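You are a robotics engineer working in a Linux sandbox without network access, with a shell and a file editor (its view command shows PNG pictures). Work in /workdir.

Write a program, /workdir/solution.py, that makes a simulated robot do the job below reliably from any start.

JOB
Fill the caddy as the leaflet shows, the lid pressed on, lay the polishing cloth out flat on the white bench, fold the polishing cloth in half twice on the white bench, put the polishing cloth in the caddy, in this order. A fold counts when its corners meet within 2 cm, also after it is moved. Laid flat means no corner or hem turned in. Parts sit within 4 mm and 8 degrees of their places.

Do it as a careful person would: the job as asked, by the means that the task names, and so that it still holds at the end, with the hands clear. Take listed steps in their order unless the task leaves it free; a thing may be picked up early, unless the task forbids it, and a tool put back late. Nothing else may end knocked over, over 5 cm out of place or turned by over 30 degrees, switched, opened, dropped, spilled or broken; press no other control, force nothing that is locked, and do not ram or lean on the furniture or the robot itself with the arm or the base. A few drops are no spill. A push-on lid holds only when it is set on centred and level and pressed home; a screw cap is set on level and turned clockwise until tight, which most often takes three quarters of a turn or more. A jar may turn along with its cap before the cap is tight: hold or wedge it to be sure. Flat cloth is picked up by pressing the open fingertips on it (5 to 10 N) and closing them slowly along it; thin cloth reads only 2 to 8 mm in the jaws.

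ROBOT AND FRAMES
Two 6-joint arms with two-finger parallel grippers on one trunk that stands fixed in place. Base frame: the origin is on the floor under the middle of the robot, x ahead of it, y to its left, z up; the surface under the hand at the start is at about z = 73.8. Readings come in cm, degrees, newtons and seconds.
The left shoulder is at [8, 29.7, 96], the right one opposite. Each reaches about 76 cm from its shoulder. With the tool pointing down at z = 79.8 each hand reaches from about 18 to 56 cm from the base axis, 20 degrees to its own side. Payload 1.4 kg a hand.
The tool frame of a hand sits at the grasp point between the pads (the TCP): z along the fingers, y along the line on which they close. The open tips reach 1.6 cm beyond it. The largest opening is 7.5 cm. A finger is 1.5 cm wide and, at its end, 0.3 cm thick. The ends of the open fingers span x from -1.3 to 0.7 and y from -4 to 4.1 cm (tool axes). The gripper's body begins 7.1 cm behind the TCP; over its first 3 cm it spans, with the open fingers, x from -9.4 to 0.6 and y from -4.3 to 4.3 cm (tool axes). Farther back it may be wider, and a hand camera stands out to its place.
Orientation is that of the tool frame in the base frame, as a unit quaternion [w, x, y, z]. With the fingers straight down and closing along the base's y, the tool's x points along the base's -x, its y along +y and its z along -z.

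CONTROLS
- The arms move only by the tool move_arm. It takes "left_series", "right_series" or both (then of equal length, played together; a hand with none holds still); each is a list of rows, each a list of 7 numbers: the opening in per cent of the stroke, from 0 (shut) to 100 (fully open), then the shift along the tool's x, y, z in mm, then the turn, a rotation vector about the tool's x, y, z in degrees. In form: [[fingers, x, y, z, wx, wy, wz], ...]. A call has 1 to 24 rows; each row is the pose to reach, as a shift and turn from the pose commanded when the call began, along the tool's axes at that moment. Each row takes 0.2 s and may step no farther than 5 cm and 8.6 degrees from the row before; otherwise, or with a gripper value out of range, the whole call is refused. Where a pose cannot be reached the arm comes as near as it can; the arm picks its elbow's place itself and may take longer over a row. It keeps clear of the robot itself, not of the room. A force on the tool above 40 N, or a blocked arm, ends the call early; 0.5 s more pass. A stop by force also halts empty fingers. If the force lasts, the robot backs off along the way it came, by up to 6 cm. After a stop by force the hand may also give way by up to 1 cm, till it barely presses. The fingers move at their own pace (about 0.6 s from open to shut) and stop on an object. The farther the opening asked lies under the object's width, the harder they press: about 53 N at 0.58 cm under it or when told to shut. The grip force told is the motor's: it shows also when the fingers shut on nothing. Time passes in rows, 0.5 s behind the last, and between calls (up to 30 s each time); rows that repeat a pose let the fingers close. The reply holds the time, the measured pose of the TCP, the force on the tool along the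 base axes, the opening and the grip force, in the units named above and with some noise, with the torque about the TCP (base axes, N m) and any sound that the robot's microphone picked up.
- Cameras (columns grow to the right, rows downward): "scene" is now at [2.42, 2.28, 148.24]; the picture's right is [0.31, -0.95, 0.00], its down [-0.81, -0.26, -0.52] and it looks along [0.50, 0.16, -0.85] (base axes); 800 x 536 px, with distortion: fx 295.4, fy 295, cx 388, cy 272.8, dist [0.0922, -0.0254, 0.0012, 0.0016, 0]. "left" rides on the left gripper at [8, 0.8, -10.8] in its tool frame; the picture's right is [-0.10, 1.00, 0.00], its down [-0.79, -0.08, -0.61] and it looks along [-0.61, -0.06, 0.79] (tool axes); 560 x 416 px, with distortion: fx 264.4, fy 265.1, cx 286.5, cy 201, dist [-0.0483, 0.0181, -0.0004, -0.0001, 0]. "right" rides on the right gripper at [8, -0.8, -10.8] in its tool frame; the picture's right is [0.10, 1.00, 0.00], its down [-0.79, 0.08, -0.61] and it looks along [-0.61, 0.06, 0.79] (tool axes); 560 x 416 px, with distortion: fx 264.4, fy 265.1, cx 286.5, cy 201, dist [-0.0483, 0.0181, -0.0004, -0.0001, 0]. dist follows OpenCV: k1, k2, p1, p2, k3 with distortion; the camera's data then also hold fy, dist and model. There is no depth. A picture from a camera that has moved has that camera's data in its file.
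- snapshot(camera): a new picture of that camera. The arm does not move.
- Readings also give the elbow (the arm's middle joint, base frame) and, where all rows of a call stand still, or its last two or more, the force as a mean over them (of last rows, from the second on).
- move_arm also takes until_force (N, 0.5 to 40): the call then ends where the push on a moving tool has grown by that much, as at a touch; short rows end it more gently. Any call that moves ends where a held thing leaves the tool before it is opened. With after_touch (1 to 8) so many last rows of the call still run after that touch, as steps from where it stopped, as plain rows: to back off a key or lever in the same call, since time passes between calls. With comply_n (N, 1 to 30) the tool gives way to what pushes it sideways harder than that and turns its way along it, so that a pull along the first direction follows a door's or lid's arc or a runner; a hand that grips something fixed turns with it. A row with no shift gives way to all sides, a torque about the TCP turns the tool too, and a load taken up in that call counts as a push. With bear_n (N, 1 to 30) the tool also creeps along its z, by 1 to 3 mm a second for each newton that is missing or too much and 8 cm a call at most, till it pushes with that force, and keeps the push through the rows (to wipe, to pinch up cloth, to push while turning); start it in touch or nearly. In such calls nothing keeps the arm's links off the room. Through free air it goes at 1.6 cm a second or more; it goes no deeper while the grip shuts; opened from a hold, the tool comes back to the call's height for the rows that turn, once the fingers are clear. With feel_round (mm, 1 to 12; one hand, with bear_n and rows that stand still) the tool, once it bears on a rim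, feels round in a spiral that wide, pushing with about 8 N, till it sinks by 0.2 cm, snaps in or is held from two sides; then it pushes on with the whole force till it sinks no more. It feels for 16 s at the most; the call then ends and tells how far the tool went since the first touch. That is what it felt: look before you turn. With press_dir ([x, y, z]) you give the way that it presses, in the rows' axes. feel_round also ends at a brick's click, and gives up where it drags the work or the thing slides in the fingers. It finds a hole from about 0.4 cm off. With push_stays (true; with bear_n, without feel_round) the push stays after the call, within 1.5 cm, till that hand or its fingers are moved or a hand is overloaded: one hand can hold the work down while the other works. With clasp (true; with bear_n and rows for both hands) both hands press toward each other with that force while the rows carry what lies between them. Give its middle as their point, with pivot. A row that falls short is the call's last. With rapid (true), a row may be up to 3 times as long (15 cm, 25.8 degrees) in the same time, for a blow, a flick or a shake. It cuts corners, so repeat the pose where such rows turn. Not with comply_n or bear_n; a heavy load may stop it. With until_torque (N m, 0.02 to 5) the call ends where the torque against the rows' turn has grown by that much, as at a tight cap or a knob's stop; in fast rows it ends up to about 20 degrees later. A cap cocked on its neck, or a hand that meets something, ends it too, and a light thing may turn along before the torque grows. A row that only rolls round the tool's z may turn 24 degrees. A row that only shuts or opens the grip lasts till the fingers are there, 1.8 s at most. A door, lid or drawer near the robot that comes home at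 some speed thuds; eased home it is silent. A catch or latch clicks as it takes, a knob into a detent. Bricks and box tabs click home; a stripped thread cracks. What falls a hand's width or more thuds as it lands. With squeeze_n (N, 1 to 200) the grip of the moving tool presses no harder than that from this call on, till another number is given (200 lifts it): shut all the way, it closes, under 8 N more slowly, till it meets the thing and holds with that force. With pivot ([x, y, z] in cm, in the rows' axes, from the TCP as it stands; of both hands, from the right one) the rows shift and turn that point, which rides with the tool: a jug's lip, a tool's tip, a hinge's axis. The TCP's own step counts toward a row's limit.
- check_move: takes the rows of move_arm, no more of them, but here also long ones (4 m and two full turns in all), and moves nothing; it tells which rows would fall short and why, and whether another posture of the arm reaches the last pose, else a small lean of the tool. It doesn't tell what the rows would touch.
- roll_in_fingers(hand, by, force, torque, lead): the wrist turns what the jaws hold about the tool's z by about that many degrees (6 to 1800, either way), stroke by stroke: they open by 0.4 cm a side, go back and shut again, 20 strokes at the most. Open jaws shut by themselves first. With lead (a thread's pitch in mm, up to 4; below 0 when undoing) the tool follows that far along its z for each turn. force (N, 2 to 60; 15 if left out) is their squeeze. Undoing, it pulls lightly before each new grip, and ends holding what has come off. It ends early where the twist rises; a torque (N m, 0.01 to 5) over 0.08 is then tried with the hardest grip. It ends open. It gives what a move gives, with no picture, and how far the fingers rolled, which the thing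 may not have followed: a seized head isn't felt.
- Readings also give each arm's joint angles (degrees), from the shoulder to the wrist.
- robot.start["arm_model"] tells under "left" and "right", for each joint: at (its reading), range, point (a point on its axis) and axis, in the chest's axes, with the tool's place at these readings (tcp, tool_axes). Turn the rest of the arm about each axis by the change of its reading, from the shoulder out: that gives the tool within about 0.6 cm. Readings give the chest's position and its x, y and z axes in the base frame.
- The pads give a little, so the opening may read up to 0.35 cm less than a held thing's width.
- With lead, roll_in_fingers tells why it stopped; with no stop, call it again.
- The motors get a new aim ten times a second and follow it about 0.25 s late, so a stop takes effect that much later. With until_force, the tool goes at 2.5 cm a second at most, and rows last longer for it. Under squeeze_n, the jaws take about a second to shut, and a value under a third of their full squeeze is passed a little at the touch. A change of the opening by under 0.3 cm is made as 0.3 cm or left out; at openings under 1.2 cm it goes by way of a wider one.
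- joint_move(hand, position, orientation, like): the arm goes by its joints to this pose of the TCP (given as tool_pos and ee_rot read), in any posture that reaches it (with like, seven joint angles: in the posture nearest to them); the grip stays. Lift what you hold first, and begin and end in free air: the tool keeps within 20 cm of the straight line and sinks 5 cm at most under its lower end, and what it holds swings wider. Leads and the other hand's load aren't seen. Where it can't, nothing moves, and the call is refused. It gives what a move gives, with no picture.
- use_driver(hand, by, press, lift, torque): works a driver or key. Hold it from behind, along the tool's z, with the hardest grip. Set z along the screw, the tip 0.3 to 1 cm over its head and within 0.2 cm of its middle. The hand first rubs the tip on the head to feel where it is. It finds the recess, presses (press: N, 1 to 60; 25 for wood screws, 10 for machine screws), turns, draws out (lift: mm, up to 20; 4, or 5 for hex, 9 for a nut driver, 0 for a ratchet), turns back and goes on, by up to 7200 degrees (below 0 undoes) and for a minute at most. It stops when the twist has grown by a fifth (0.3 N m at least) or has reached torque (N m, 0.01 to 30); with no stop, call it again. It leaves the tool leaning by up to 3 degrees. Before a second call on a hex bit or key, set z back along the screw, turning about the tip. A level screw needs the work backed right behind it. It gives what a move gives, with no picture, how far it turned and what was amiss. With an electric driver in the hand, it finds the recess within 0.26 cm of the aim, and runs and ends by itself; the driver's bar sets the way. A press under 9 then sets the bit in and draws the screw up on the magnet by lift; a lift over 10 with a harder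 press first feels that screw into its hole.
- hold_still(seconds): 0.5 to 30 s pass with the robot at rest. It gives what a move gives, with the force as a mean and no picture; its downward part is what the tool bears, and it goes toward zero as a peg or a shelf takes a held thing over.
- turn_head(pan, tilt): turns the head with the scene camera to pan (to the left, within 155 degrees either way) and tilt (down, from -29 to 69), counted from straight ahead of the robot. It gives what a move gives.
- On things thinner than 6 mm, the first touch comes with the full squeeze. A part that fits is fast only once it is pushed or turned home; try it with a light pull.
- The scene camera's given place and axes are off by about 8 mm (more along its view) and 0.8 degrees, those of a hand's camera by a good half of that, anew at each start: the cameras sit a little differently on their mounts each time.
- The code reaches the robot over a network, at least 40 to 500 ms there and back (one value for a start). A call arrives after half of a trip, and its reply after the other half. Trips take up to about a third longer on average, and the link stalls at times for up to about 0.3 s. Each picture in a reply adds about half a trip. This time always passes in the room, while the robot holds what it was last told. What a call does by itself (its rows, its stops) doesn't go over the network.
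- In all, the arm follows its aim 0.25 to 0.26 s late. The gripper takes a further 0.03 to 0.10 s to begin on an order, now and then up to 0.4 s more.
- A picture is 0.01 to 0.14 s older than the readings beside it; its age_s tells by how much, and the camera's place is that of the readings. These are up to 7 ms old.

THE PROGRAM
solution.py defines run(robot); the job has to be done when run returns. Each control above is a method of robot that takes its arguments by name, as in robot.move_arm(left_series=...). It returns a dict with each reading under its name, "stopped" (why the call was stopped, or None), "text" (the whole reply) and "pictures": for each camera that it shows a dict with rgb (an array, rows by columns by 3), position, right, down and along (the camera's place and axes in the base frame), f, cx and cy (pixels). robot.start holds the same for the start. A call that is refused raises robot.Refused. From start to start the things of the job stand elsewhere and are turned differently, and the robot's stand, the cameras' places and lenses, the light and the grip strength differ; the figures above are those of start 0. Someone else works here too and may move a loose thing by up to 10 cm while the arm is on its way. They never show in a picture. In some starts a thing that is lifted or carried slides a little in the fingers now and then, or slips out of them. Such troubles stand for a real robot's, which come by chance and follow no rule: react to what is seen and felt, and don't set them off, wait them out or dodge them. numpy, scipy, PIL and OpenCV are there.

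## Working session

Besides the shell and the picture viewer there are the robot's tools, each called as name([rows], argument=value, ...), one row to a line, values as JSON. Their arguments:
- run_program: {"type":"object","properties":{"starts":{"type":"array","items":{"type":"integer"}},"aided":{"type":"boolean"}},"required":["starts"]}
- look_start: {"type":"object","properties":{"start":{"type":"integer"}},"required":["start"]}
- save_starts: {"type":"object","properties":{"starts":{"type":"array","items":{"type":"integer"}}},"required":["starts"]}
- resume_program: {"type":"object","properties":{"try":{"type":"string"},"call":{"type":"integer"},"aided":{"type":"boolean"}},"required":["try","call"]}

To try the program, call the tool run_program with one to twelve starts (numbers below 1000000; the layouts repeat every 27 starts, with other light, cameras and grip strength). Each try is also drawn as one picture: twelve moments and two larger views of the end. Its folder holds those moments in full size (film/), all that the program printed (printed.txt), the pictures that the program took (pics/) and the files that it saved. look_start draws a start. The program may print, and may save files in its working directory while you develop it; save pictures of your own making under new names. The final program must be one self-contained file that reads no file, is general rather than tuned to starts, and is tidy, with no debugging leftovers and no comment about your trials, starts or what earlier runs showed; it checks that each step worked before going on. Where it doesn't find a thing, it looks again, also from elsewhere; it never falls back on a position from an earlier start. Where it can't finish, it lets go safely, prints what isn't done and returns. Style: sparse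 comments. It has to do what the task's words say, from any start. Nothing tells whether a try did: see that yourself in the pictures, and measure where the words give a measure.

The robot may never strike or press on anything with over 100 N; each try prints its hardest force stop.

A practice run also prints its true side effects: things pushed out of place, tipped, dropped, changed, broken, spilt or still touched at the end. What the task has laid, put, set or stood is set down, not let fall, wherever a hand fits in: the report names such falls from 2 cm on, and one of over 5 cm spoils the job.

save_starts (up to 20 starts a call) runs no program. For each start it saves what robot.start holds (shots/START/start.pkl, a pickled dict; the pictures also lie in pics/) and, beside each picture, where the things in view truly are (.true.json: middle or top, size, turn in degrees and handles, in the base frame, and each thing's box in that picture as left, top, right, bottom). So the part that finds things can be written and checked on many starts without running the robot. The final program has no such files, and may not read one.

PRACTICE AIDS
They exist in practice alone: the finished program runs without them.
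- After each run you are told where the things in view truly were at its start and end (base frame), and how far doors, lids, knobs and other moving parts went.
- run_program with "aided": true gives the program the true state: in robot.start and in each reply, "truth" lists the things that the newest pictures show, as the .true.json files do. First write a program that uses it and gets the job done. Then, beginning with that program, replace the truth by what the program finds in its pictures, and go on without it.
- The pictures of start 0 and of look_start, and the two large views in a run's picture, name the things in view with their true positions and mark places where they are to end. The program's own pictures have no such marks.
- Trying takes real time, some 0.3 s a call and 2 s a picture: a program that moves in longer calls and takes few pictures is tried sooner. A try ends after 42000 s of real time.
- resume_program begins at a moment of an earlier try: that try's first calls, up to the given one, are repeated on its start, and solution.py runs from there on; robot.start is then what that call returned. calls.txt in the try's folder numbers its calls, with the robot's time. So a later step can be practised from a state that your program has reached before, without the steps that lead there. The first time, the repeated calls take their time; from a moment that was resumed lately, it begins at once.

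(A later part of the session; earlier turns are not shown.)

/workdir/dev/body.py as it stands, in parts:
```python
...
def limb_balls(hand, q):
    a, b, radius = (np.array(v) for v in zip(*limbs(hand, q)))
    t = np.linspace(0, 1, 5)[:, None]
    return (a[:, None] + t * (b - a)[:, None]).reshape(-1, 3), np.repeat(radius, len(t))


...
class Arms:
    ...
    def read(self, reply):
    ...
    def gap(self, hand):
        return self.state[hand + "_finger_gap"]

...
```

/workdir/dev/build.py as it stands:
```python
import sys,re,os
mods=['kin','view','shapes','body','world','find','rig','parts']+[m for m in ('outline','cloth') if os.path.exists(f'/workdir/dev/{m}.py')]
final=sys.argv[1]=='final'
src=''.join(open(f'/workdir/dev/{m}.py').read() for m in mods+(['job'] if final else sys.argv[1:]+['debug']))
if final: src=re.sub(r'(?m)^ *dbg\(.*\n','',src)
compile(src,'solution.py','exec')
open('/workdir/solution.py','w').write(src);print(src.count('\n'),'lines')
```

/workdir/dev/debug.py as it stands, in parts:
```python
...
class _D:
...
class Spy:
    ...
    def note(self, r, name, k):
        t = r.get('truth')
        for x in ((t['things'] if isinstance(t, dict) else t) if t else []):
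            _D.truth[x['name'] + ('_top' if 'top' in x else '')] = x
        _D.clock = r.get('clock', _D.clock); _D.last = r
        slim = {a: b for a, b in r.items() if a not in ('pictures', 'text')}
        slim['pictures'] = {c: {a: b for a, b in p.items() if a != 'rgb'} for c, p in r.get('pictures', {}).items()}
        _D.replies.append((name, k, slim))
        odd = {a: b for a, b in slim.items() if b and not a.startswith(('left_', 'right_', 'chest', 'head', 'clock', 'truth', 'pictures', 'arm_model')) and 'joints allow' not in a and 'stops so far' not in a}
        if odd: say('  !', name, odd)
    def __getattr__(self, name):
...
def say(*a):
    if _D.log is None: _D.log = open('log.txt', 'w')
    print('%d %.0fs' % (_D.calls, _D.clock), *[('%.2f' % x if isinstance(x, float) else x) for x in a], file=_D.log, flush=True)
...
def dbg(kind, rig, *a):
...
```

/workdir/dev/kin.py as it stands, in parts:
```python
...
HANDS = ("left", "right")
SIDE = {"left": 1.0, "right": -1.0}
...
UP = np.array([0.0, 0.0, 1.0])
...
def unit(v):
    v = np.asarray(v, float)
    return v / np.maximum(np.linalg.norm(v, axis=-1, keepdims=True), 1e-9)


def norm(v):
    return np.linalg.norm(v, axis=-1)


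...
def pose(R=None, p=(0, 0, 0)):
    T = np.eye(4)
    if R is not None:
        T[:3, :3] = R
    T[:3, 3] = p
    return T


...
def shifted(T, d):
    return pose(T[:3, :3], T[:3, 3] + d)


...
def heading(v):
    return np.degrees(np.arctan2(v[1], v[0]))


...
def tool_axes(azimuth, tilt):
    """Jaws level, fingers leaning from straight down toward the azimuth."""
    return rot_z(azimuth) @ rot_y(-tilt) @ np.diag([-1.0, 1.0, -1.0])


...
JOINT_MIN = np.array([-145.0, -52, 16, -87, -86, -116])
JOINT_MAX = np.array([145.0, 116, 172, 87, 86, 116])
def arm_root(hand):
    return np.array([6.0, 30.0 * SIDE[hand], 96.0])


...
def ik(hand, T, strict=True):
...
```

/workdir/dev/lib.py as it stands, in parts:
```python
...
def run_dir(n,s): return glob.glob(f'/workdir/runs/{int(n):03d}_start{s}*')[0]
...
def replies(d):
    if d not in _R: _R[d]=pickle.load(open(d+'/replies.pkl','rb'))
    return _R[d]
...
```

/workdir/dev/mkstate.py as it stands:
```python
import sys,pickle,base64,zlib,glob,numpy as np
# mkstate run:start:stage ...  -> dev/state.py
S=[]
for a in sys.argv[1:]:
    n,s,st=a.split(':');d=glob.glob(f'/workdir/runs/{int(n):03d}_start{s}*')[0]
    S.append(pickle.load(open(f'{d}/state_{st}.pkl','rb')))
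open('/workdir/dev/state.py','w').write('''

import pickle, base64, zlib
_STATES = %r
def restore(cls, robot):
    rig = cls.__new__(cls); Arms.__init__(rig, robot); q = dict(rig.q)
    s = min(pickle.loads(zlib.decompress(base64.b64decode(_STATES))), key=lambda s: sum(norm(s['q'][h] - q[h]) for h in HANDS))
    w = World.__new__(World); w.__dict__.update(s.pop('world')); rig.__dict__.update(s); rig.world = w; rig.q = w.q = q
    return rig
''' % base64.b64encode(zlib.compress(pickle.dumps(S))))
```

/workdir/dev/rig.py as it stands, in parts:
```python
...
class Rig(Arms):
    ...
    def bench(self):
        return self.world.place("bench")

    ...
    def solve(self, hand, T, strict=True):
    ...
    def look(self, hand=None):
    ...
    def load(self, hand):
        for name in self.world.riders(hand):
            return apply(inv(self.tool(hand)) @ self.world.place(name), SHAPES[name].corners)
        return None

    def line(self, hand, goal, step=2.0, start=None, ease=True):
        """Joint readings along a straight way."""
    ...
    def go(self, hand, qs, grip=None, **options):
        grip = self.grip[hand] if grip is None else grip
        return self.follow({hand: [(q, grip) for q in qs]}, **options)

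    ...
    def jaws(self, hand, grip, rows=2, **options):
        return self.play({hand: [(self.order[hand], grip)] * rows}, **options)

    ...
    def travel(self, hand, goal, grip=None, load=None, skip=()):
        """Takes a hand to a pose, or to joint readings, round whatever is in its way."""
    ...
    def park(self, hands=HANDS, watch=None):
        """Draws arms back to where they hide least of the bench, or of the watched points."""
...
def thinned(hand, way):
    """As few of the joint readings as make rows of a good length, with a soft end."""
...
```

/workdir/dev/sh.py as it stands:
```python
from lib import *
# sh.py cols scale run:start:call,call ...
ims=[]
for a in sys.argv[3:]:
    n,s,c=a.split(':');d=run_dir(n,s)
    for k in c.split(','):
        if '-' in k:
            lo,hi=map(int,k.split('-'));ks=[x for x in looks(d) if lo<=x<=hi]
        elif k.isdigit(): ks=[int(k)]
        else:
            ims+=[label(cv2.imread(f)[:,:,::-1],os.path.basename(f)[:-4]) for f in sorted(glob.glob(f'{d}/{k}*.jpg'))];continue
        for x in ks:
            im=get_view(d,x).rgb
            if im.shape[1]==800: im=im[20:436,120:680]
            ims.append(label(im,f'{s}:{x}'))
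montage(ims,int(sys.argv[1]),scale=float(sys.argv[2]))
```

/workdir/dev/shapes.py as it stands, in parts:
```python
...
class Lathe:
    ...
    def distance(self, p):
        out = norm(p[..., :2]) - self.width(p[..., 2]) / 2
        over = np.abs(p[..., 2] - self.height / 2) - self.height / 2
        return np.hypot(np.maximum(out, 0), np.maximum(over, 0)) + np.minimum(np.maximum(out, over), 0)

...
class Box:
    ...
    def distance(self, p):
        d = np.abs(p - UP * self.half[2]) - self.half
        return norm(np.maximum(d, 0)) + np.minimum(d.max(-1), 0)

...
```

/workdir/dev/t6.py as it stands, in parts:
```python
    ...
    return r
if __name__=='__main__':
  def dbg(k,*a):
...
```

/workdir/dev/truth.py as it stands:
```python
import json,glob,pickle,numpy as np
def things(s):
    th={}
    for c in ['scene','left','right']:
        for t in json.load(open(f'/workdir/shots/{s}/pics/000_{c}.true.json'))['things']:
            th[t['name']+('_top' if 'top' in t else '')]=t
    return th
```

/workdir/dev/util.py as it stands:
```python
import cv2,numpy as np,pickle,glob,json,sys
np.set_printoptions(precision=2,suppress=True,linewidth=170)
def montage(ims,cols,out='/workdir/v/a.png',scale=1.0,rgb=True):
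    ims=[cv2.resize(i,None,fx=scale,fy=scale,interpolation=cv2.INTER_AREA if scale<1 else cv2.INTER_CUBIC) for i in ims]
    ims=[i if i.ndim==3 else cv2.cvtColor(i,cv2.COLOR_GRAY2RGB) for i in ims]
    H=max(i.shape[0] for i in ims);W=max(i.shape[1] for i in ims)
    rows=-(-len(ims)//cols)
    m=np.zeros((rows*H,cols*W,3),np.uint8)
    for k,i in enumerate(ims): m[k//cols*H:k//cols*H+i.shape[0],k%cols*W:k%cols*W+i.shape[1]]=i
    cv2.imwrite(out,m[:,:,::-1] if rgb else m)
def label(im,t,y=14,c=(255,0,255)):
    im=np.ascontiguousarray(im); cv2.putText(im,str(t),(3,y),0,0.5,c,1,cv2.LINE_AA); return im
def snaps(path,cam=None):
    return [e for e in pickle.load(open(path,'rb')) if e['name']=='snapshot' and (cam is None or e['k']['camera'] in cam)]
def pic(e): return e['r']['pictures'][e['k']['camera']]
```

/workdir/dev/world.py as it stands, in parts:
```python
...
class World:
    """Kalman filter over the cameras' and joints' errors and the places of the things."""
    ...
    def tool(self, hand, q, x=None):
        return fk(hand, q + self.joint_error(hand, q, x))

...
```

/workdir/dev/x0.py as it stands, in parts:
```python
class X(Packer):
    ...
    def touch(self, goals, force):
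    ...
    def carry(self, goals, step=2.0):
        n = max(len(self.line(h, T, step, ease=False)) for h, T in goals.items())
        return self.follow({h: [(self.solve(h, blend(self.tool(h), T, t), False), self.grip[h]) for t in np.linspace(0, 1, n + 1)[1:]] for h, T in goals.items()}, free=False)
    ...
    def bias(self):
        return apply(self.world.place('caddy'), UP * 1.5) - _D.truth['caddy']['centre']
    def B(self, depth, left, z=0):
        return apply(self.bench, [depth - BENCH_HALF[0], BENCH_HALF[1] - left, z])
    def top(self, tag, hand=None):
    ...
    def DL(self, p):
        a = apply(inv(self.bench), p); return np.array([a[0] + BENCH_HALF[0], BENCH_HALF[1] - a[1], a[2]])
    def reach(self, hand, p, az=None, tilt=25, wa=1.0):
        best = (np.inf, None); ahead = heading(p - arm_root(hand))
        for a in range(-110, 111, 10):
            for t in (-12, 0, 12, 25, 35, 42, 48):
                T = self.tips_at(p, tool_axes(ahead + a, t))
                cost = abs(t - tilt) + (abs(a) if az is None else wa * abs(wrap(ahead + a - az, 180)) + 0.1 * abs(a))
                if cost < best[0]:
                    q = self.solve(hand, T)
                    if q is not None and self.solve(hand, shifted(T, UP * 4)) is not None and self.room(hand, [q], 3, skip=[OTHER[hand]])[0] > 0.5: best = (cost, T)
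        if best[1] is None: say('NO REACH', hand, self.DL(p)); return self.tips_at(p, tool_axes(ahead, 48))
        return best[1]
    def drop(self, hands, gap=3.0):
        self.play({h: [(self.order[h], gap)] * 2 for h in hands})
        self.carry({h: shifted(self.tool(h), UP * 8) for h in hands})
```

resume_program(try="011_start3", call=172, aided=true)

```text
start 3: the program ran to its end; ended at 325 s after 43 calls; force stops 0; side effects: none; picture: runs/013_start3/film.png
truly, at the start (base frame, cm): caddy middle [38.9, -30.1, 74.5], turned -96.0 degrees; beeswax tin middle [38.7, -8.6, 75.2], turned 177.0 degrees; round wax brush middle [37.3, -0.1, 78.5], turned -103.0 degrees; small oil flask middle [54.3, -4.5, 77.2], turned -39.0 degrees; cork block middle [45.6, -13.1, 75.4], turned -171.0 degrees; tin lid middle [63.9, 1.7, 73.6], turned 84.0 degrees; polishing cloth middle [48.8, 32.1, 75.2], its own corners [[54.7, 28.9, 73.1], [58.0, 35.3, 74.0], [48.8, 36.9, 77.3], [39.2, 24.1, 73.2]], 19% lying open; white bench top [60.6, -2.1, 73.0], turned -96.0 degrees; caddy top [34.9, -29.7, 73.6], turned -96.0 degrees; brush stand middle [52.3, -14.2, 74.2], turned -96.0 degrees
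truly, at the end (base frame, cm): caddy middle [38.9, -30.1, 74.5], turned -96.0 degrees; beeswax tin middle [50.5, -24.0, 75.8], turned 163.0 degrees; round wax brush middle [49.8, -29.1, 79.1], turned -139.0 degrees; small oil flask middle [49.3, -33.6, 77.8], turned -13.0 degrees; cork block middle [48.8, -39.4, 77.0], turned 84.0 degrees; tin lid middle [50.5, -24.0, 77.7], turned 78.0 degrees; polishing cloth middle [33.1, 17.5, 73.6], its own corners [[44.7, 18.3, 73.1], [28.6, 35.8, 70.7], [44.5, 16.9, 73.2], [28.5, -1.7, 73.1]], 50% lying open; white bench top [60.6, -2.1, 73.0], turned -96.0 degrees; caddy top [34.9, -29.7, 73.6], turned -96.0 degrees; sawdust sack middle [26.7, -75.3, 82.2]
a@43 real 105s
```

```bash
cd /workdir && dev/lg 13 3 0 999 'follow\|route' 200; python dev/sh.py 4 0.7 13:3:c,2-14,24-40
```

```text
1 237s TOP heap 0.19 [[25.6, 18.2, 0.1], [28.2, 11.5, 1.0], [18.9, 10.9, 4.3], [10.7, 24.6, 0.2]] [ 7.3 9.9 16.5 16.2]
5 245s at touch [-0.42 0.02 -0.15] [-1.2, 0.7, 9.4]
7 251s shut [39.52 25.21 74.76] 0.00 [-1.2, -0.5, 10.1]
8 252s shut [39.52 25.21 74.76] 0.00 [-1.4, 0.3, 10.1]
11 255s up [39.65 25.41 80.88] 0.00 [1.1, -0.3, -5.7]
12 260s up [ 46.57 36.2 119.52] 0.00 [5.7, 0.7, 4.4]
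13 260s TOP hang 0.20 [[25.6, 18.2, 0.1], [28.2, 11.5, 1.0], [18.8, 11.2, 4.1], [10.3, 25.1, 0.1]] [ 7.3 9.9 16.8 16.8]
20 278s TOP strip 0.20 [[25.6, 18.2, 0.1], [28.2, 11.5, 1.0], [18.8, 11.2, 4.1], [10.3, 25.1, 0.1]] [ 7.3 9.9 16.8 16.8]
26 295s at touch [ 0.17 0.21 -0.1 ] [7.2, 1.1, 10.6]
26 295s at touch [0. 1.02 0.61] [0.7, 1.8, 10.2]
29 299s shut [55.56 35.09 74.71] 0.31 [0.1, 0.2, 9.9]
29 299s shut [38.85 25.89 75.42] 0.22 [-2.0, -1.7, 7.9]
30 300s shut [55.56 35.09 74.71] 0.31 [0.4, 1.0, 10.8]
31 300s shut [38.85 25.89 75.42] 0.17 [-2.4, -3.6, 7.6]
34 303s up [55.53 34.83 80.08] 0.19 [0.2, 0.8, -2.7]
35 303s up [38.76 24.68 80.52] 0.17 [4.6, 8.9, -2.3]
37 308s TOP tri 0.20 [[20.3, 29.9, 6.8], [19.7, 13.0, 25.2], [20.4, 31.3, 6.9], [19.7, 51.1, 26.8]] [25. 25.9 28.1 29.1]
43 324s TOP tri 0.50 [[16.8, 29.8, 0.1], [-1.1, 14.2, -2.3], [16.8, 31.2, 0.2], [2.9, 51.5, 0.1]] [23.9 24.8 24.5 25.7]
43 324s STAGE a
```

View /workdir/v/a.png

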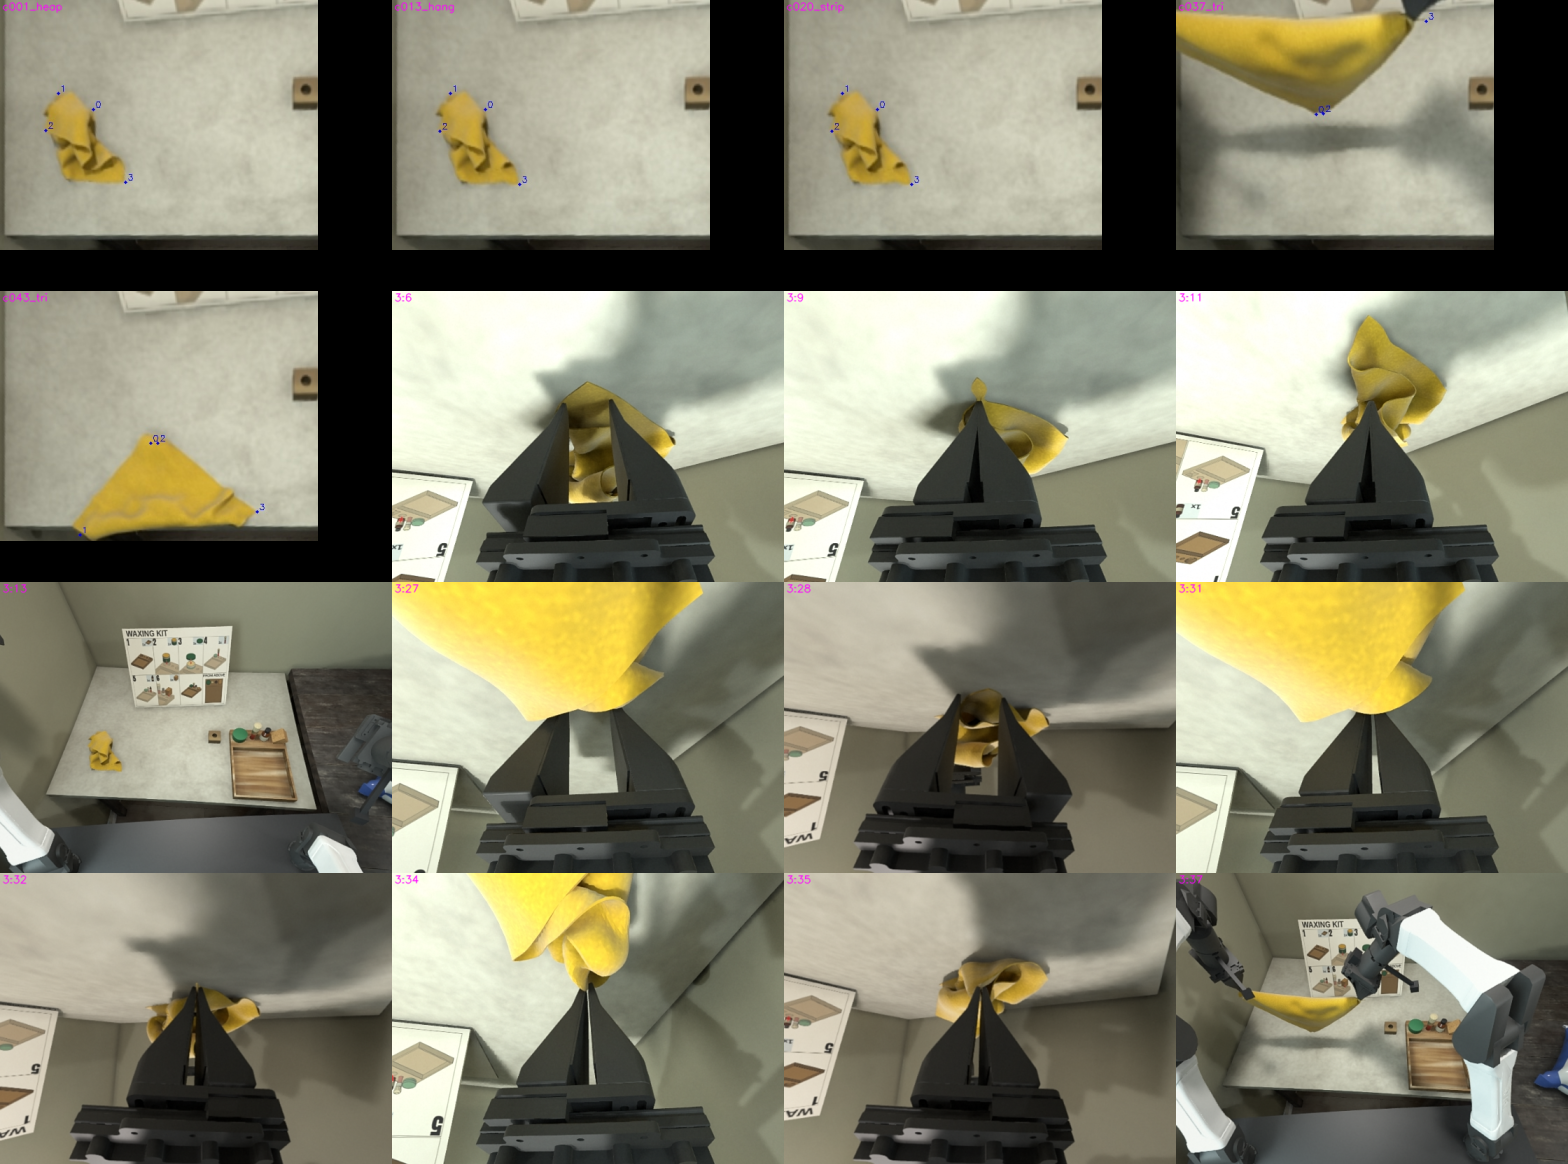

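```bash
cd /workdir/dev && python mkstate.py 11:3:filled 11:6:filled 11:7:filled 13:3:a && cat >> x0.py <<'E'
    def nip(self, h, T, opening, force=7, squeeze=7, hard=200, lift=3.0, pics=False):
        self.travel(h, shifted(T, UP * 3), opening)
        self.touch({h: T}, force)
        if pics: self.look(h)
        self.jaws(h, 0.0, 2, squeeze_n=squeeze); g = [self.gap(h)]
        if hard: self.jaws(h, 0.0, 1, squeeze_n=hard); g.append(self.gap(h))
        if pics: self.look(h)
        self.carry({h: shifted(T, UP * lift)}, 1.0); g.append(self.gap(h))
        return g
    def corners(self, hand=None):
        self.look(hand); return np.array(_D.truth['polishing cloth']['own_corners']) + self.bias()
E
cat > x3.py <<'E'
def run(robot):
    r = restore(X, robot); z = r.world.level
    P, c = r.top('tri'); h = 'left'
    for k in range(6):
        i = unit((c - P[2]) * [1, 1, 0]); p = P[2] + i * 3.0; p[2] = z
        f = (2, 3, 4, 2, 3, 5)[k]
        g = r.nip(h, r.reach(h, p, heading(i), -12), 4.5, f, lift=4, pics=True)
        P = r.corners(h); say('NIP', f, g, P[:, 2] - z)
        if g[-1] > 0.08 and (P[[0, 2], 2] - z > 1).sum() == 1: break
        r.carry({h: shifted(r.tool(h), -UP * 3.5)}); r.drop([h], 4.5); P = r.corners(h)
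    h = 'right'
    for k in range(4):
        i = unit((c - P[3]) * [1, 1, 0]); p = P[3] + i * 2.5; p[2] = z
        g = r.nip(h, r.reach(h, p, heading(i), -12), 4.5, 7)
        P = r.corners(h); say('NIP', g, P[:, 2] - z)
        if g[-1] > 0.08: break
    az = heading(r.bench[:3, 0])
    def both(d, half, zz): return {h: r.reach(h, r.B(d, 38 - SIDE[h] * half, zz), az - SIDE[h] * 30, 25, 0.5) for h in HANDS}
    r.carry(both(8, 9, 36))
    G = both(8, 9, 36)
    for k in np.arange(1, 7.1, 0.5):
        r.carry({h: shifted(T, r.bench[:3, 1] * SIDE[h] * k) for h, T in G.items()})
        say('STRETCH', norm(G['left'][:3, 3] - G['right'][:3, 3]) + 2 * k, norm(r.tool('left')[:3, 3] - r.tool('right')[:3, 3]), [r.state[h + '_wrist_force'][1] for h in HANDS], [r.gap(h) for h in HANDS])
        if norm(G['left'][:3, 3] - G['right'][:3, 3]) + 2 * k - norm(r.tool('left')[:3, 3] - r.tool('right')[:3, 3]) > 2.5: break
    r.top('hang'); half = 9 + k - 1.75
    r.carry(both(8, half, 36))
    r.carry(both(0, half, 31))
    r.carry(both(28, half, 4))
    r.carry(both(32, half, 1))
    r.drop(HANDS); r.park(); P, c = r.top('flat')
    dbg("stage", r, "a")
E
python build.py state x0 x3
```

```text
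1863 lines
```

resume_program(try="013_start3", call=215, aided=true)

```text
start 3: the program ran to its end; ended at 534 s after 155 calls; force stops 0; side effects: none; picture: runs/014_start3/film.png
truly, at the start (base frame, cm): caddy middle [38.9, -30.1, 74.5], turned -96.0 degrees; beeswax tin middle [38.7, -8.6, 75.2], turned 177.0 degrees; round wax brush middle [37.3, -0.1, 78.5], turned -103.0 degrees; small oil flask middle [54.3, -4.5, 77.2], turned -39.0 degrees; cork block middle [45.6, -13.1, 75.4], turned -171.0 degrees; tin lid middle [63.9, 1.7, 73.6], turned 84.0 degrees; polishing cloth middle [48.8, 32.1, 75.2], its own corners [[54.7, 28.9, 73.1], [58.0, 35.3, 74.0], [48.8, 36.9, 77.3], [39.2, 24.1, 73.2]], 19% lying open; white bench top [60.6, -2.1, 73.0], turned -96.0 degrees; caddy top [34.9, -29.7, 73.6], turned -96.0 degrees; brush stand middle [52.3, -14.2, 74.2], turned -96.0 degrees
truly, at the end (base frame, cm): caddy middle [38.9, -30.1, 74.5], turned -96.0 degrees; beeswax tin middle [50.5, -24.0, 75.8], turned 163.0 degrees; round wax brush middle [49.8, -29.1, 79.1], turned -139.0 degrees; small oil flask middle [49.3, -33.6, 77.8], turned -13.0 degrees; cork block middle [48.8, -39.4, 77.0], turned 84.0 degrees; tin lid middle [50.5, -24.0, 77.7], turned 78.0 degrees; polishing cloth middle [32.9, 17.7, 73.0], its own corners [[45.1, 22.7, 73.4], [28.5, 29.5, 63.2], [41.9, 21.7, 75.4], [36.6, 0.1, 73.1]], 40% lying open; white bench top [60.6, -2.1, 73.0], turned -96.0 degrees; caddy top [34.9, -29.7, 73.6], turned -96.0 degrees; sawdust sack middle [26.7, -75.3, 82.2]
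a@155 real 274s
```

```bash
cd /workdir && tail -3 runs/013_start3/calls.txt | cut -c1-150; dev/lg 14 3 0 999 'follow\|route' 200; python dev/sh.py 4 0.7 14:3:c,2-20
```

```text
213 318.7 s move_arm
214 324.1 s move_arm
215 324.3 s snapshot
1 324s TOP tri 0.50 [[16.8, 29.8, 0.1], [-1.1, 14.2, -2.3], [16.8, 31.2, 0.2], [2.9, 51.5, 0.1]] [23.9 24.8 24.5 25.7]
5 332s at touch [0.03 0.12 0.48] [-0.1, -0.3, 5.6]
11 340s NIP 2 [0.46, 0.36, 0.36] [ 2.9 -0.4 4.3 0.1]
19 351s at touch [-0.01 0.09 0.4 ] [0.1, -0.5, 6.8]
25 358s NIP 3 [0.48, 0.41, 0.41] [ 3.4 -1.1 4.9 0.1]
33 369s at touch [0.03 0.03 0.42] [-0.7, -0.6, 6.0]
39 377s NIP 4 [0.48, 0.41, 0.41] [ 3.8 -2.6 5.5 0.1]
47 388s at touch [ 0.11 -0.06 0.49] [-1.2, 0.5, 4.8]
53 396s NIP 2 [0.48, 0.41, 0.41] [ 4.2 -2.8 5.7 0.1]
61 406s at touch [0.18 0.03 0.4 ] [-4.7, -0.1, 4.9]
67 413s NIP 3 [0.58, 0.41, 0.41] [ 4.2 -4. 6. 0.1]
75 424s at touch [0.05 0.09 0.35] [0.9, 0.2, 7.1]
81 431s NIP 5 [0.48, 0.48, 0.48] [ 4.2 -6.3 6. 0.1]
86 441s ! move_arm {'right hand out of reach, approached as far as the arm can': 'row 22 (row 22: the arm would meet the other arm; short by 2.4 cm and 4.0 degrees)'}
87 442s ! move_arm {'right hand out of reach, approached as far as the arm can': 'row 1 (row 1: the arm would meet the other arm; short by 2.8 cm and 6.0 degrees)'}
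88 443s ! move_arm {'right hand out of reach, approached as far as the arm can': 'row 1 (row 1: the arm would meet the other arm; short by 3.1 cm and 6.0 degrees)'}
89 444s ! move_arm {'right hand out of reach, approached as far as the arm can': 'row 1 (row 1: the arm would meet the other arm; short by 2.4 cm and 6.0 degrees)'}
90 445s ! move_arm {'right hand out of reach, approached as far as the arm can': 'row 1 (row 1: the arm would meet the other arm; short by 2.9 cm and 6.0 degrees)'}
91 446s ! move_arm {'right hand out of reach, approached as far as the arm can': 'row 1 (row 1: the arm would meet the other arm; short by 2.4 cm and 6.0 degrees)'}
92 447s ! move_arm {'right hand out of reach, approached as far as the arm can': 'row 1 (row 1: the arm would meet the other arm; short by 3.2 cm and 6.0 degrees)'}
93 448s ! move_arm {'right hand out of reach, approached as far as the arm can': 'row 1 (row 1: the arm would meet the other arm; short by 2.6 cm and 6.0 degrees)'}
94 449s ! move_arm {'right hand out of reach, approached as far as the arm can': 'row 1 (row 1: the arm would meet the other arm; short by 1.9 cm and 2.0 degrees)'}
95 450s ! move_arm {'right hand out of reach, approached as far as the arm can': 'row 1 (row 1: the arm would meet the other arm; short by 1.2 cm and 1.0 degrees)'}
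96 451s ! move_arm {'right hand out of reach, approached as far as the arm can': 'row 1 (row 1: the arm would meet the other arm; short by 4.3 cm and 4.0 degrees)'}
96 451s at touch [ 2.09 -2.17 4.93] [-2.9, -5.5, 0.7]
99 457s ! move_arm {'right hand out of reach, approached as far as the arm can': 'row 1 (row 1: the arm would meet the other arm; short by 1.3 cm and 3.0 degrees)'}
100 457s NIP [0.0, 0.0, 0.0] [ 0.4 -9.8 2.4 0.1]
101 459s ! move_arm {'right hand out of reach, approached as far as the arm can': 'row 1 (row 1: the arm would meet the other arm; short by 3.4 cm and 6.0 degrees)'}
102 460s ! move_arm {'right hand out of reach, approached as far as the arm can': 'row 1 (row 1: the arm would meet the other arm; short by 2.5 cm and 6.0 degrees)'}
103 461s ! move_arm {'right hand out of reach, approached as far as the arm can': 'row 1 (row 1: the arm would meet the other arm; short by 3.0 cm and 6.0 degrees)'}
104 462s ! move_arm {'right hand out of reach, approached as far as the arm can': 'row 1 (row 1: the arm would meet the other arm; short by 2.5 cm and 6.0 degrees)'}
105 463s ! move_arm {'right hand out of reach, approached as far as the arm can': 'row 1 (row 1: the arm would meet the other arm; short by 3.0 cm and 6.0 degrees)'}
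106 464s ! move_arm {'right hand out of reach, approached as far as the arm can': 'row 1 (row 1: the arm would meet the other arm; short by 2.6 cm and 6.0 degrees)'}
107 465s ! move_arm {'right hand out of reach, approached as far as the arm can': 'row 1 (row 1: the arm would meet the other arm; short by 3.1 cm and 6.0 degrees)'}
108 466s ! move_arm {'right hand out of reach, approached as far as the arm can': 'row 1 (row 1: the arm would meet the other arm; short by 2.6 cm and 6.0 degrees)'}
109 467s ! move_arm {'right hand out of reach, approached as far as the arm can': 'row 1 (row 1: the arm would meet the other arm; short by 1.9 cm and 2.0 degrees)'}
110 468s ! move_arm {'right hand out of reach, approached as far as the arm can': 'row 1 (row 1: the arm would meet the other arm; short by 1.4 cm and 1.0 degrees)'}
111 469s ! move_arm {'right hand out of reach, approached as far as the arm can': 'row 1 (row 1: the arm would meet the other arm; short by 4.6 cm and 4.0 degrees)'}
111 469s at touch [ 2.12 -2.13 4.97] [-3.3, -4.2, 0.9]
114 474s ! move_arm {'right hand out of reach, approached as far as the arm can': 'row 1 (row 1: the arm would meet the other arm; short by 1.3 cm and 2.0 degrees)'}
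115 474s NIP [0.0, 0.0, 0.0] [ 0.4 -9.8 2.4 0.1]
116 476s ! move_arm {'right hand out of reach, approached as far as the arm can': 'row 1 (row 1: the arm would meet the other arm; short by 3.0 cm and 6.0 degrees)'}
117 478s ! move_arm {'right hand out of reach, approached as far as the arm can': 'row 1 (row 1: the arm would meet the other arm; short by 2.4 cm and 6.0 degrees)'}
118 478s ! move_arm {'right hand out of reach, approached as far as the arm can': 'row 1 (row 1: the arm would meet the other arm; short by 3.1 cm and 6.0 degrees)'}
119 480s ! move_arm {'right hand out of reach, approached as far as the arm can': 'row 1 (row 1: the arm would meet the other arm; short by 2.6 cm and 6.0 degrees)'}
120 481s ! move_arm {'right hand out of reach, approached as far as the arm can': 'row 1 (row 1: the arm would meet the other arm; short by 3.3 cm and 6.0 degrees)'}
121 482s ! move_arm {'right hand out of reach, approached as far as the arm can': 'row 1 (row 1: the arm would meet the other arm; short by 2.4 cm and 6.0 degrees)'}
122 483s ! move_arm {'right hand out of reach, approached as far as the arm can': 'row 1 (row 1: the arm would meet the other arm; short by 3.1 cm and 6.0 degrees)'}
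123 484s ! move_arm {'right hand out of reach, approached as far as the arm can': 'row 1 (row 1: the arm would meet the other arm; short by 2.6 cm and 6.0 degrees)'}
124 485s ! move_arm {'right hand out of reach, approached as far as the arm can': 'row 1 (row 1: the arm would meet the other arm; short by 2.0 cm and 2.0 degrees)'}
125 486s ! move_arm {'right hand out of reach, approached as far as the arm can': 'row 1 (row 1: the arm would meet the other arm; short by 1.4 cm and 1.0 degrees)'}
126 486s ! move_arm {'right hand out of reach, approached as far as the arm can': 'row 1 (row 1: the arm would meet the other arm; short by 4.6 cm and 4.0 degrees)'}
126 486s at touch [ 2.12 -2.13 4.97] [-3.1, -4.2, 0.8]
129 492s ! move_arm {'right hand out of reach, approached as far as the arm can': 'row 1 (row 1: the arm would meet the other arm; short by 1.2 cm and 2.0 degrees)'}
130 492s NIP [0.1, 0.1, 0.1] [ 0.4 -9.8 2.4 0.1]
132 497s STRETCH 20.54 20.25 [-1.1, -3.7] [4.46, 0.1]
133 498s STRETCH 21.54 21.17 [-1.3, 5.6] [4.46, 0.1]
134 499s STRETCH 22.54 22.14 [-1.5, 5.5] [4.46, 0.1]
135 500s STRETCH 23.54 23.26 [-1.1, 7.6] [4.46, 0.1]
136 501s STRETCH 24.54 24.20 [1.1, 4.6] [4.46, 0.1]
137 502s STRETCH 25.54 25.25 [-0.6, 4.7] [4.46, 0.1]
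138 503s STRETCH 26.54 26.29 [-1.2, 3.8] [4.46, 0.1]
139 504s STRETCH 27.54 27.35 [-0.7, 3.6] [4.46, 0.1]
140 505s STRETCH 28.54 28.41 [-0.7, 3.0] [4.46, 0.1]
141 506s STRETCH 29.54 29.32 [-2.7, 7.2] [4.46, 0.1]
142 507s STRETCH 30.54 30.47 [0.2, 2.5] [4.46, 0.1]
143 508s STRETCH 31.54 31.36 [-0.7, 1.9] [4.46, 0.1]
144 509s STRETCH 32.54 32.39 [-1.9, 4.8] [4.46, 0.1]
145 509s TOP hang 0.40 [[16.7, 25.4, 0.4], [-0.5, 20.5, -9.8], [13.7, 26.7, 2.4], [10.8, 48.8, 0.1]] [20.6 19.7 22.4 24.1]
155 533s TOP flat 0.40 [[16.7, 25.4, 0.4], [-0.5, 20.5, -9.8], [13.7, 26.7, 2.4], [10.8, 48.8, 0.1]] [20.6 19.7 22.4 24.1]
155 533s STAGE a
```

```bash
cd /workdir/dev && sed -i "s/if odd: say('  !', name, odd)/if odd: say('  !', str(odd).replace(' hand out of reach, approached as far as the arm can', '')[:110])/" debug.py && cat > x2.py <<'E'
def run(robot):
    r = restore(X, robot); r.heap = r.heap[:0]
    P, c = r.top('heap'); z = r.world.level; h = 'left'
    for k in range(4):
        i = unit((c - P[3]) * [1, 1, 0]); p = P[3] + i * 2.5; p[2] = z
        g = r.nip(h, r.reach(h, p, heading(i), 25), 4.5, 5, lift=6, pics=True)
        P = r.corners(h); say('NIP', g, P[:, 2] - z)
        if g[-1] > 0.13: break
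    for az, tilt in ((-90, 20), (-45, 30), (0, 45), (45, 30), (90, 10), (-90, 20), (90, 10)):
        T = r.reach(h, r.B(14, 12, 44), az, tilt, 3, 360)
        r.go(h, r.line(h, shifted(r.tool(h), UP * 15)), free=False)
        r.go(h, thinned(h, np.linspace(r.q[h], r.solve(h, T, False), 80)), free=False)
        P = r.corners(); say('HANG', az, heading(-T[:3, 0]), r.gap(h), [r.DL(p).round(0).tolist() for p in P])
        r.carry({h: r.reach(h, r.B(14, 46, 8), az, 0, 3, 360)})
        r.carry({h: r.reach(h, r.B(14, 54, 3), az, 0, 3, 360)})
        r.top('lay%d' % az)
    dbg("stage", r, "a")
E
sed -i 's/def reach(self, hand, p, az=None, tilt=25, wa=1.0):/def reach(self, hand, p, az=None, tilt=25, wa=1.0, per=180):/; s/wrap(ahead + a - az, 180)/wrap(ahead + a - az, per)/' x0.py
python build.py state x0 x2
```

```text
1849 lines
```

resume_program(try="011_start6", call=272, aided=true)

```text
start 6: the program ran to its end; ended at 473 s after 60 calls; force stops 0; side effects: wk cloth is still touched; picture: runs/015_start6/film.png
truly, at the start (base frame, cm): caddy middle [41.1, -39.0, 76.3], turned -96.0 degrees; beeswax tin middle [47.1, -10.5, 77.0], turned -134.0 degrees; round wax brush middle [55.7, -23.1, 80.3], turned -132.0 degrees; small oil flask middle [50.2, 0.3, 79.0], turned -85.0 degrees; cork block middle [42.8, 7.1, 77.2], turned 31.0 degrees; tin lid middle [31.5, -5.5, 75.4], turned 1.0 degrees; polishing cloth middle [41.5, 18.8, 76.9], its own corners [[45.2, 16.0, 74.9], [50.5, 23.3, 75.0], [39.0, 19.3, 80.3], [30.4, 14.9, 74.9]], 26% lying open; white bench top [58.0, -11.7, 74.8], turned -102.0 degrees; caddy top [37.1, -38.6, 75.4], turned -96.0 degrees; brush stand middle [48.6, -23.0, 76.0], turned -102.0 degrees
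truly, at the end (base frame, cm): caddy middle [41.0, -39.0, 76.3], turned -96.0 degrees; beeswax tin middle [52.6, -33.1, 77.6], turned -170.0 degrees; round wax brush middle [52.1, -38.1, 80.9], turned -147.0 degrees; small oil flask middle [51.5, -42.5, 79.6], turned 172.0 degrees; cork block middle [50.9, -47.8, 77.8], turned -96.0 degrees; tin lid middle [52.6, -33.1, 79.5], turned -60.0 degrees; polishing cloth middle [40.5, -1.0, 76.2], its own corners [[33.1, 3.6, 75.2], [53.0, 12.9, 74.9], [35.1, 0.1, 74.9], [33.3, -14.2, 75.5]], 38% lying open; white bench top [58.0, -11.7, 74.8], turned -102.0 degrees; caddy top [37.1, -38.6, 75.4], turned -96.0 degrees; brush stand middle [48.6, -23.0, 76.0], turned -102.0 degrees; sawdust sack middle [16.9, -81.1, 84.0]; leaflet middle [78.9, -17.9, 88.1], turned -98.0 degrees; black bag middle [-3.8, -79.7, 81.2]
a@60 real 291s
```

```bash
cd /workdir && dev/lg 15 6 0 999 'follow\|route' 200 | head -30; python dev/sh.py 4 0.7 15:6:c,2-24
```

```text
1 353s TOP heap 0.26 [[16.9, 23.9, 0.1], [20.6, 15.7, 0.2], [10.2, 21.9, 5.5], [2.7, 28.0, 0.1]] [ 9. 13.3 11.1 14.8]
5 362s at touch [-0.16 -0.21 -0.08] [-3.4, 1.2, 5.0]
11 370s NIP [0.25, 0.19, 0.19] [0.1 0.3 4.4 3.1]
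11 370s NO REACH left [14. 12. 44.]
14 375s HANG -90 -2.42 0.19 [[13.0, 8.0, 24.0], [19.0, 14.0, 15.0], [17.0, 13.0, 24.0], [13.0, 12.0, 40.0]]
18 383s TOP lay-90 0.27 [[16.8, 33.2, 0.7], [18.0, 31.8, 0.6], [15.0, 35.3, 0.1], [15.3, 50.4, 1.3]] [ 1.8 4.6 15.1 17.3]
18 383s NO REACH left [14. 12. 44.]
21 390s HANG -45 -2.42 0.19 [[14.0, 9.0, 24.0], [21.0, 16.0, 15.0], [16.0, 12.0, 23.0], [13.0, 11.0, 40.0]]
25 398s TOP lay-45 0.32 [[12.0, 34.1, 0.2], [19.2, 30.7, 0.4], [12.8, 35.8, 0.1], [12.7, 51.1, 0.3]] [ 7.9 8.2 15.3 17. ]
25 398s NO REACH left [14. 12. 44.]
28 405s HANG 0 -2.42 0.19 [[14.0, 13.0, 24.0], [21.0, 12.0, 15.0], [17.0, 12.0, 23.0], [13.0, 11.0, 40.0]]
32 413s TOP lay0 0.34 [[9.1, 37.2, 0.8], [19.9, 28.9, 0.4], [13.1, 37.2, 1.5], [10.9, 52.8, 1.0]] [13.6 10.8 15.8 15.8]
32 413s NO REACH left [14. 12. 44.]
35 420s HANG 45 -2.42 0.19 [[13.0, 13.0, 24.0], [23.0, 12.0, 15.0], [16.0, 13.0, 23.0], [13.0, 11.0, 40.0]]
39 428s TOP lay45 0.38 [[9.7, 35.0, 0.1], [20.6, 29.9, 0.4], [12.3, 35.8, 0.1], [10.4, 54.9, 1.2]] [12. 10.3 19.2 19.9]
39 428s NO REACH left [14. 12. 44.]
42 435s HANG 90 -2.42 0.19 [[12.0, 13.0, 24.0], [21.0, 9.0, 15.0], [16.0, 13.0, 24.0], [13.0, 11.0, 40.0]]
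46 443s TOP lay90 0.36 [[9.0, 36.8, 0.2], [25.1, 25.7, 0.4], [12.0, 37.6, 1.6], [11.7, 56.1, 0.5]] [19.5 17.7 18.6 19.5]
46 443s NO REACH left [14. 12. 44.]
49 450s HANG -90 -2.42 0.19 [[12.0, 14.0, 24.0], [23.0, 9.0, 15.0], [17.0, 14.0, 24.0], [13.0, 11.0, 41.0]]
53 458s TOP lay-90 0.29 [[11.3, 36.9, 0.1], [25.0, 28.8, 0.6], [16.2, 38.1, 0.1], [14.8, 50.6, 1.7]] [15.9 12.8 12.6 14.2]
53 458s NO REACH left [14. 12. 44.]
56 464s HANG 90 -2.42 0.19 [[13.0, 14.0, 23.0], [22.0, 9.0, 15.0], [17.0, 14.0, 24.0], [12.0, 11.0, 41.0]]
60 472s TOP lay90 0.38 [[7.6, 38.5, 0.4], [25.2, 25.3, 0.1], [10.3, 41.5, 0.1], [11.4, 55.9, 0.7]] [22. 22. 14.4 17.8]
60 472s STAGE a
```

View /workdir/v/a.png

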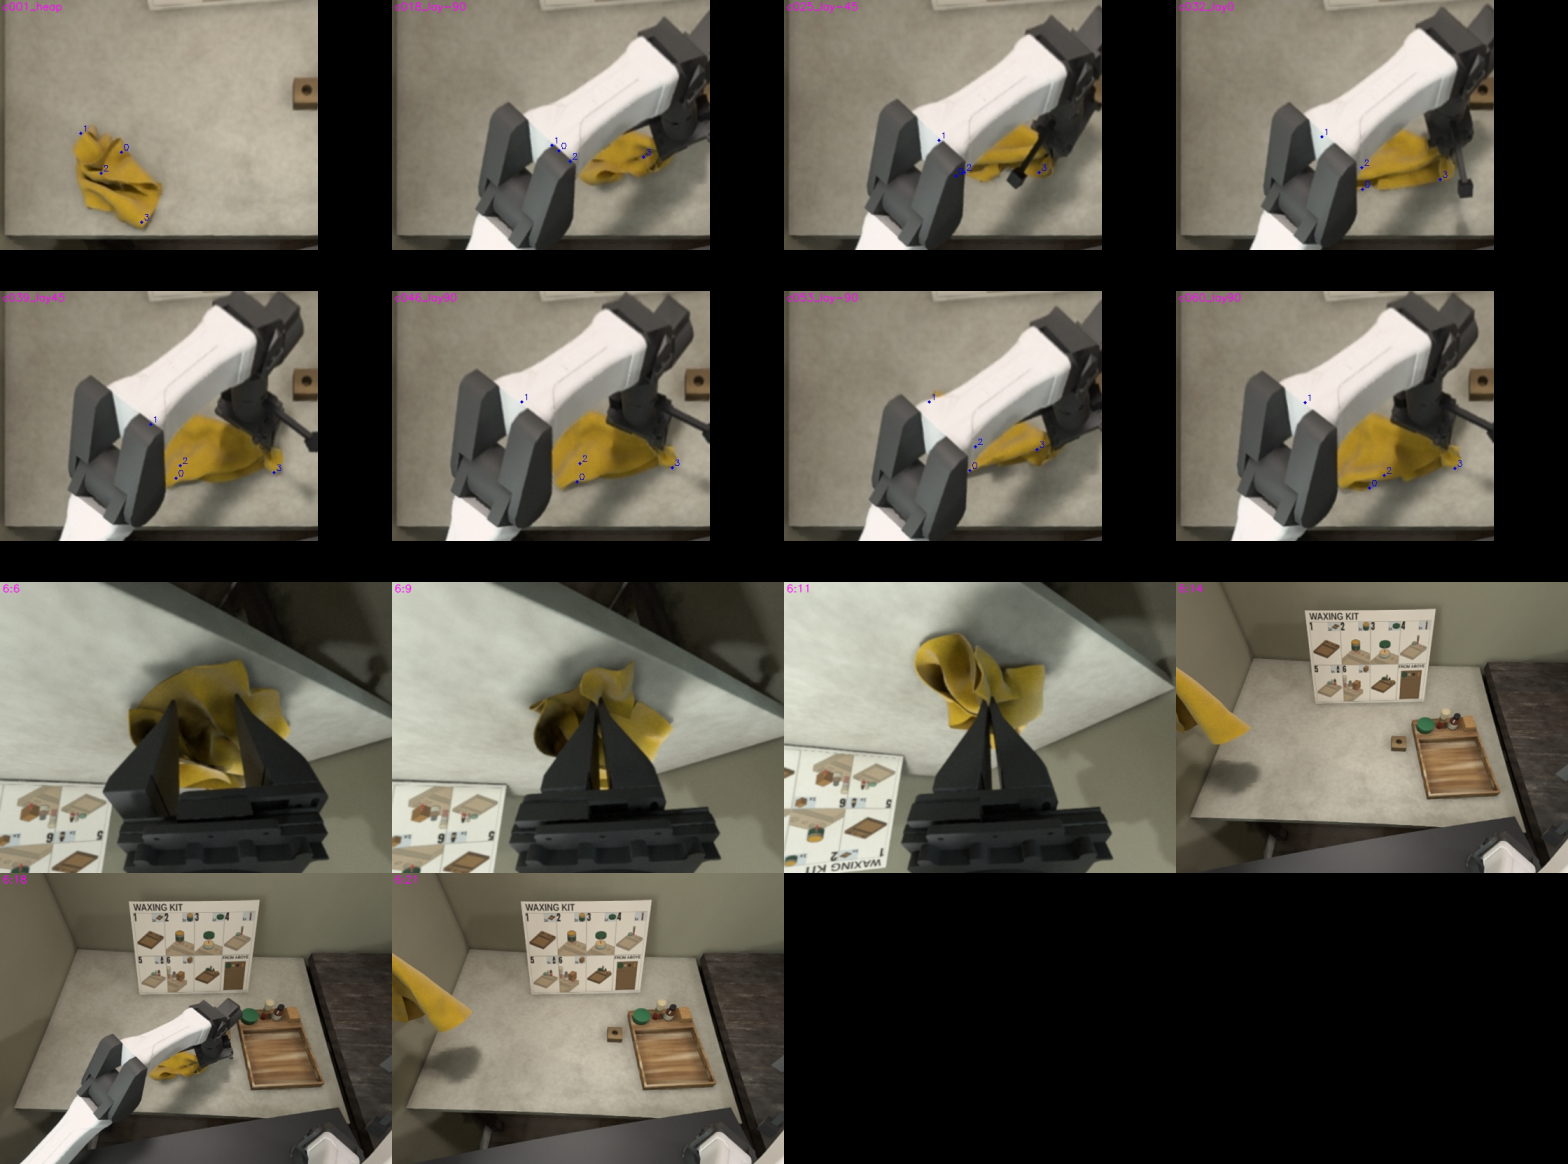

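```bash
cd /workdir/dev && cat > h2.py <<'E'
from lib import *
import base64,zlib
def load_state(n,s,st,cls=None):
    cls=cls or Packer
    s=pickle.load(open(run_dir(n,s)+f'/state_{st}.pkl','rb'));rig=cls.__new__(cls)
    w=World.__new__(World);w.__dict__.update(s.pop('world'));rig.__dict__.update(s);rig.world=w;w.q=rig.q
    rig.state={h+'_finger_gap':0.2 for h in HANDS};rig.heap=rig.heap[:0]
    return rig
if __name__=='__main__':
    r=load_state(14,3,'a');R=replies(run_dir(14,3))
    for n in (86,87,94,95,96,99):
        r.read(R[n][2]);a,ra=limb_balls('left',r.q['left']);b,rb=limb_balls('right',r.q['right'])
        D=spatial.distance.cdist(a,b)-ra[:,None]-rb;i,j=np.unravel_index(D.argmin(),D.shape)
        print(n,round(D.min(),1),i//5,j//5,r.q['left'].round(),r.q['right'].round())
    for z in (1,8,16,24,32,38,44):
        row=[]
        for d in range(24,76,4):
            ok=[l for l in range(-45,100,5) if (lambda q:q is not None and min((q-JOINT_MIN).min(),(JOINT_MAX-q).min())>4)(ik('left',pose(tool_axes(0,l),arm_root('left')*[1,1,0]+[d,0,74+z])@pose(p=[0,0,-1.4])))]
            row.append('%d:%s'%(d,'%d..%d'%(ok[0],ok[-1]) if ok else '-'))
        print(z,*row)
E
python h2.py
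```

```text
86 4.9 6 3 [-13.  44.  81.  65.  -5. -22.] [ 51.  61.  57.  67.  -8. -42.]
87 4.9 6 3 [-13.  44.  81.  65.  -5. -22.] [ 51.  61.  57.  67.  -8. -42.]
94 4.9 6 3 [-13.  44.  81.  65.  -5. -22.] [ 51.  61.  57.  67.  -8. -42.]
95 4.9 6 3 [-13.  44.  81.  65.  -5. -22.] [ 51.  61.  57.  67.  -8. -42.]
96 4.9 6 3 [-13.  44.  81.  65.  -5. -22.] [ 51.  61.  57.  67.  -8. -42.]
99 4.8 6 3 [-13.  44.  81.  65.  -5. -22.] [ 51.  61.  57.  67.  -8. -42.]
1 24:-45..30 28:-40..40 32:-30..55 36:-25..60 40:-15..65 44:-10..65 48:0..70 52:10..75 56:20..80 60:25..85 64:35..90 68:45..95 72:60..95
8 24:-40..40 28:-30..45 32:-25..55 36:-15..70 40:-10..70 44:-5..75 48:5..75 52:10..80 56:20..85 60:30..90 64:40..95 68:50..95 72:60..95
16 24:-25..50 28:-20..60 32:-15..65 36:-10..75 40:0..80 44:5..85 48:10..85 52:20..90 56:25..90 60:35..95 64:45..95 68:50..95 72:60..95
24 24:-5..50 28:0..60 32:0..80 36:5..85 40:10..95 44:15..95 48:20..95 52:25..95 56:35..95 60:40..95 64:50..95 68:60..95 72:70..95
32 24:20..55 28:15..65 32:20..80 36:20..95 40:25..95 44:25..95 48:30..95 52:35..95 56:45..95 60:50..95 64:60..95 68:65..95 72:75..95
38 24:30..60 28:30..70 32:30..80 36:30..95 40:35..95 44:35..95 48:40..95 52:45..95 56:55..95 60:60..95 64:65..95 68:75..95 72:85..95
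44 24:45..70 28:40..75 32:40..90 36:40..95 40:45..95 44:45..95 48:50..95 52:55..95 56:60..95 60:70..95 64:75..95 68:85..95 72:95..95
```

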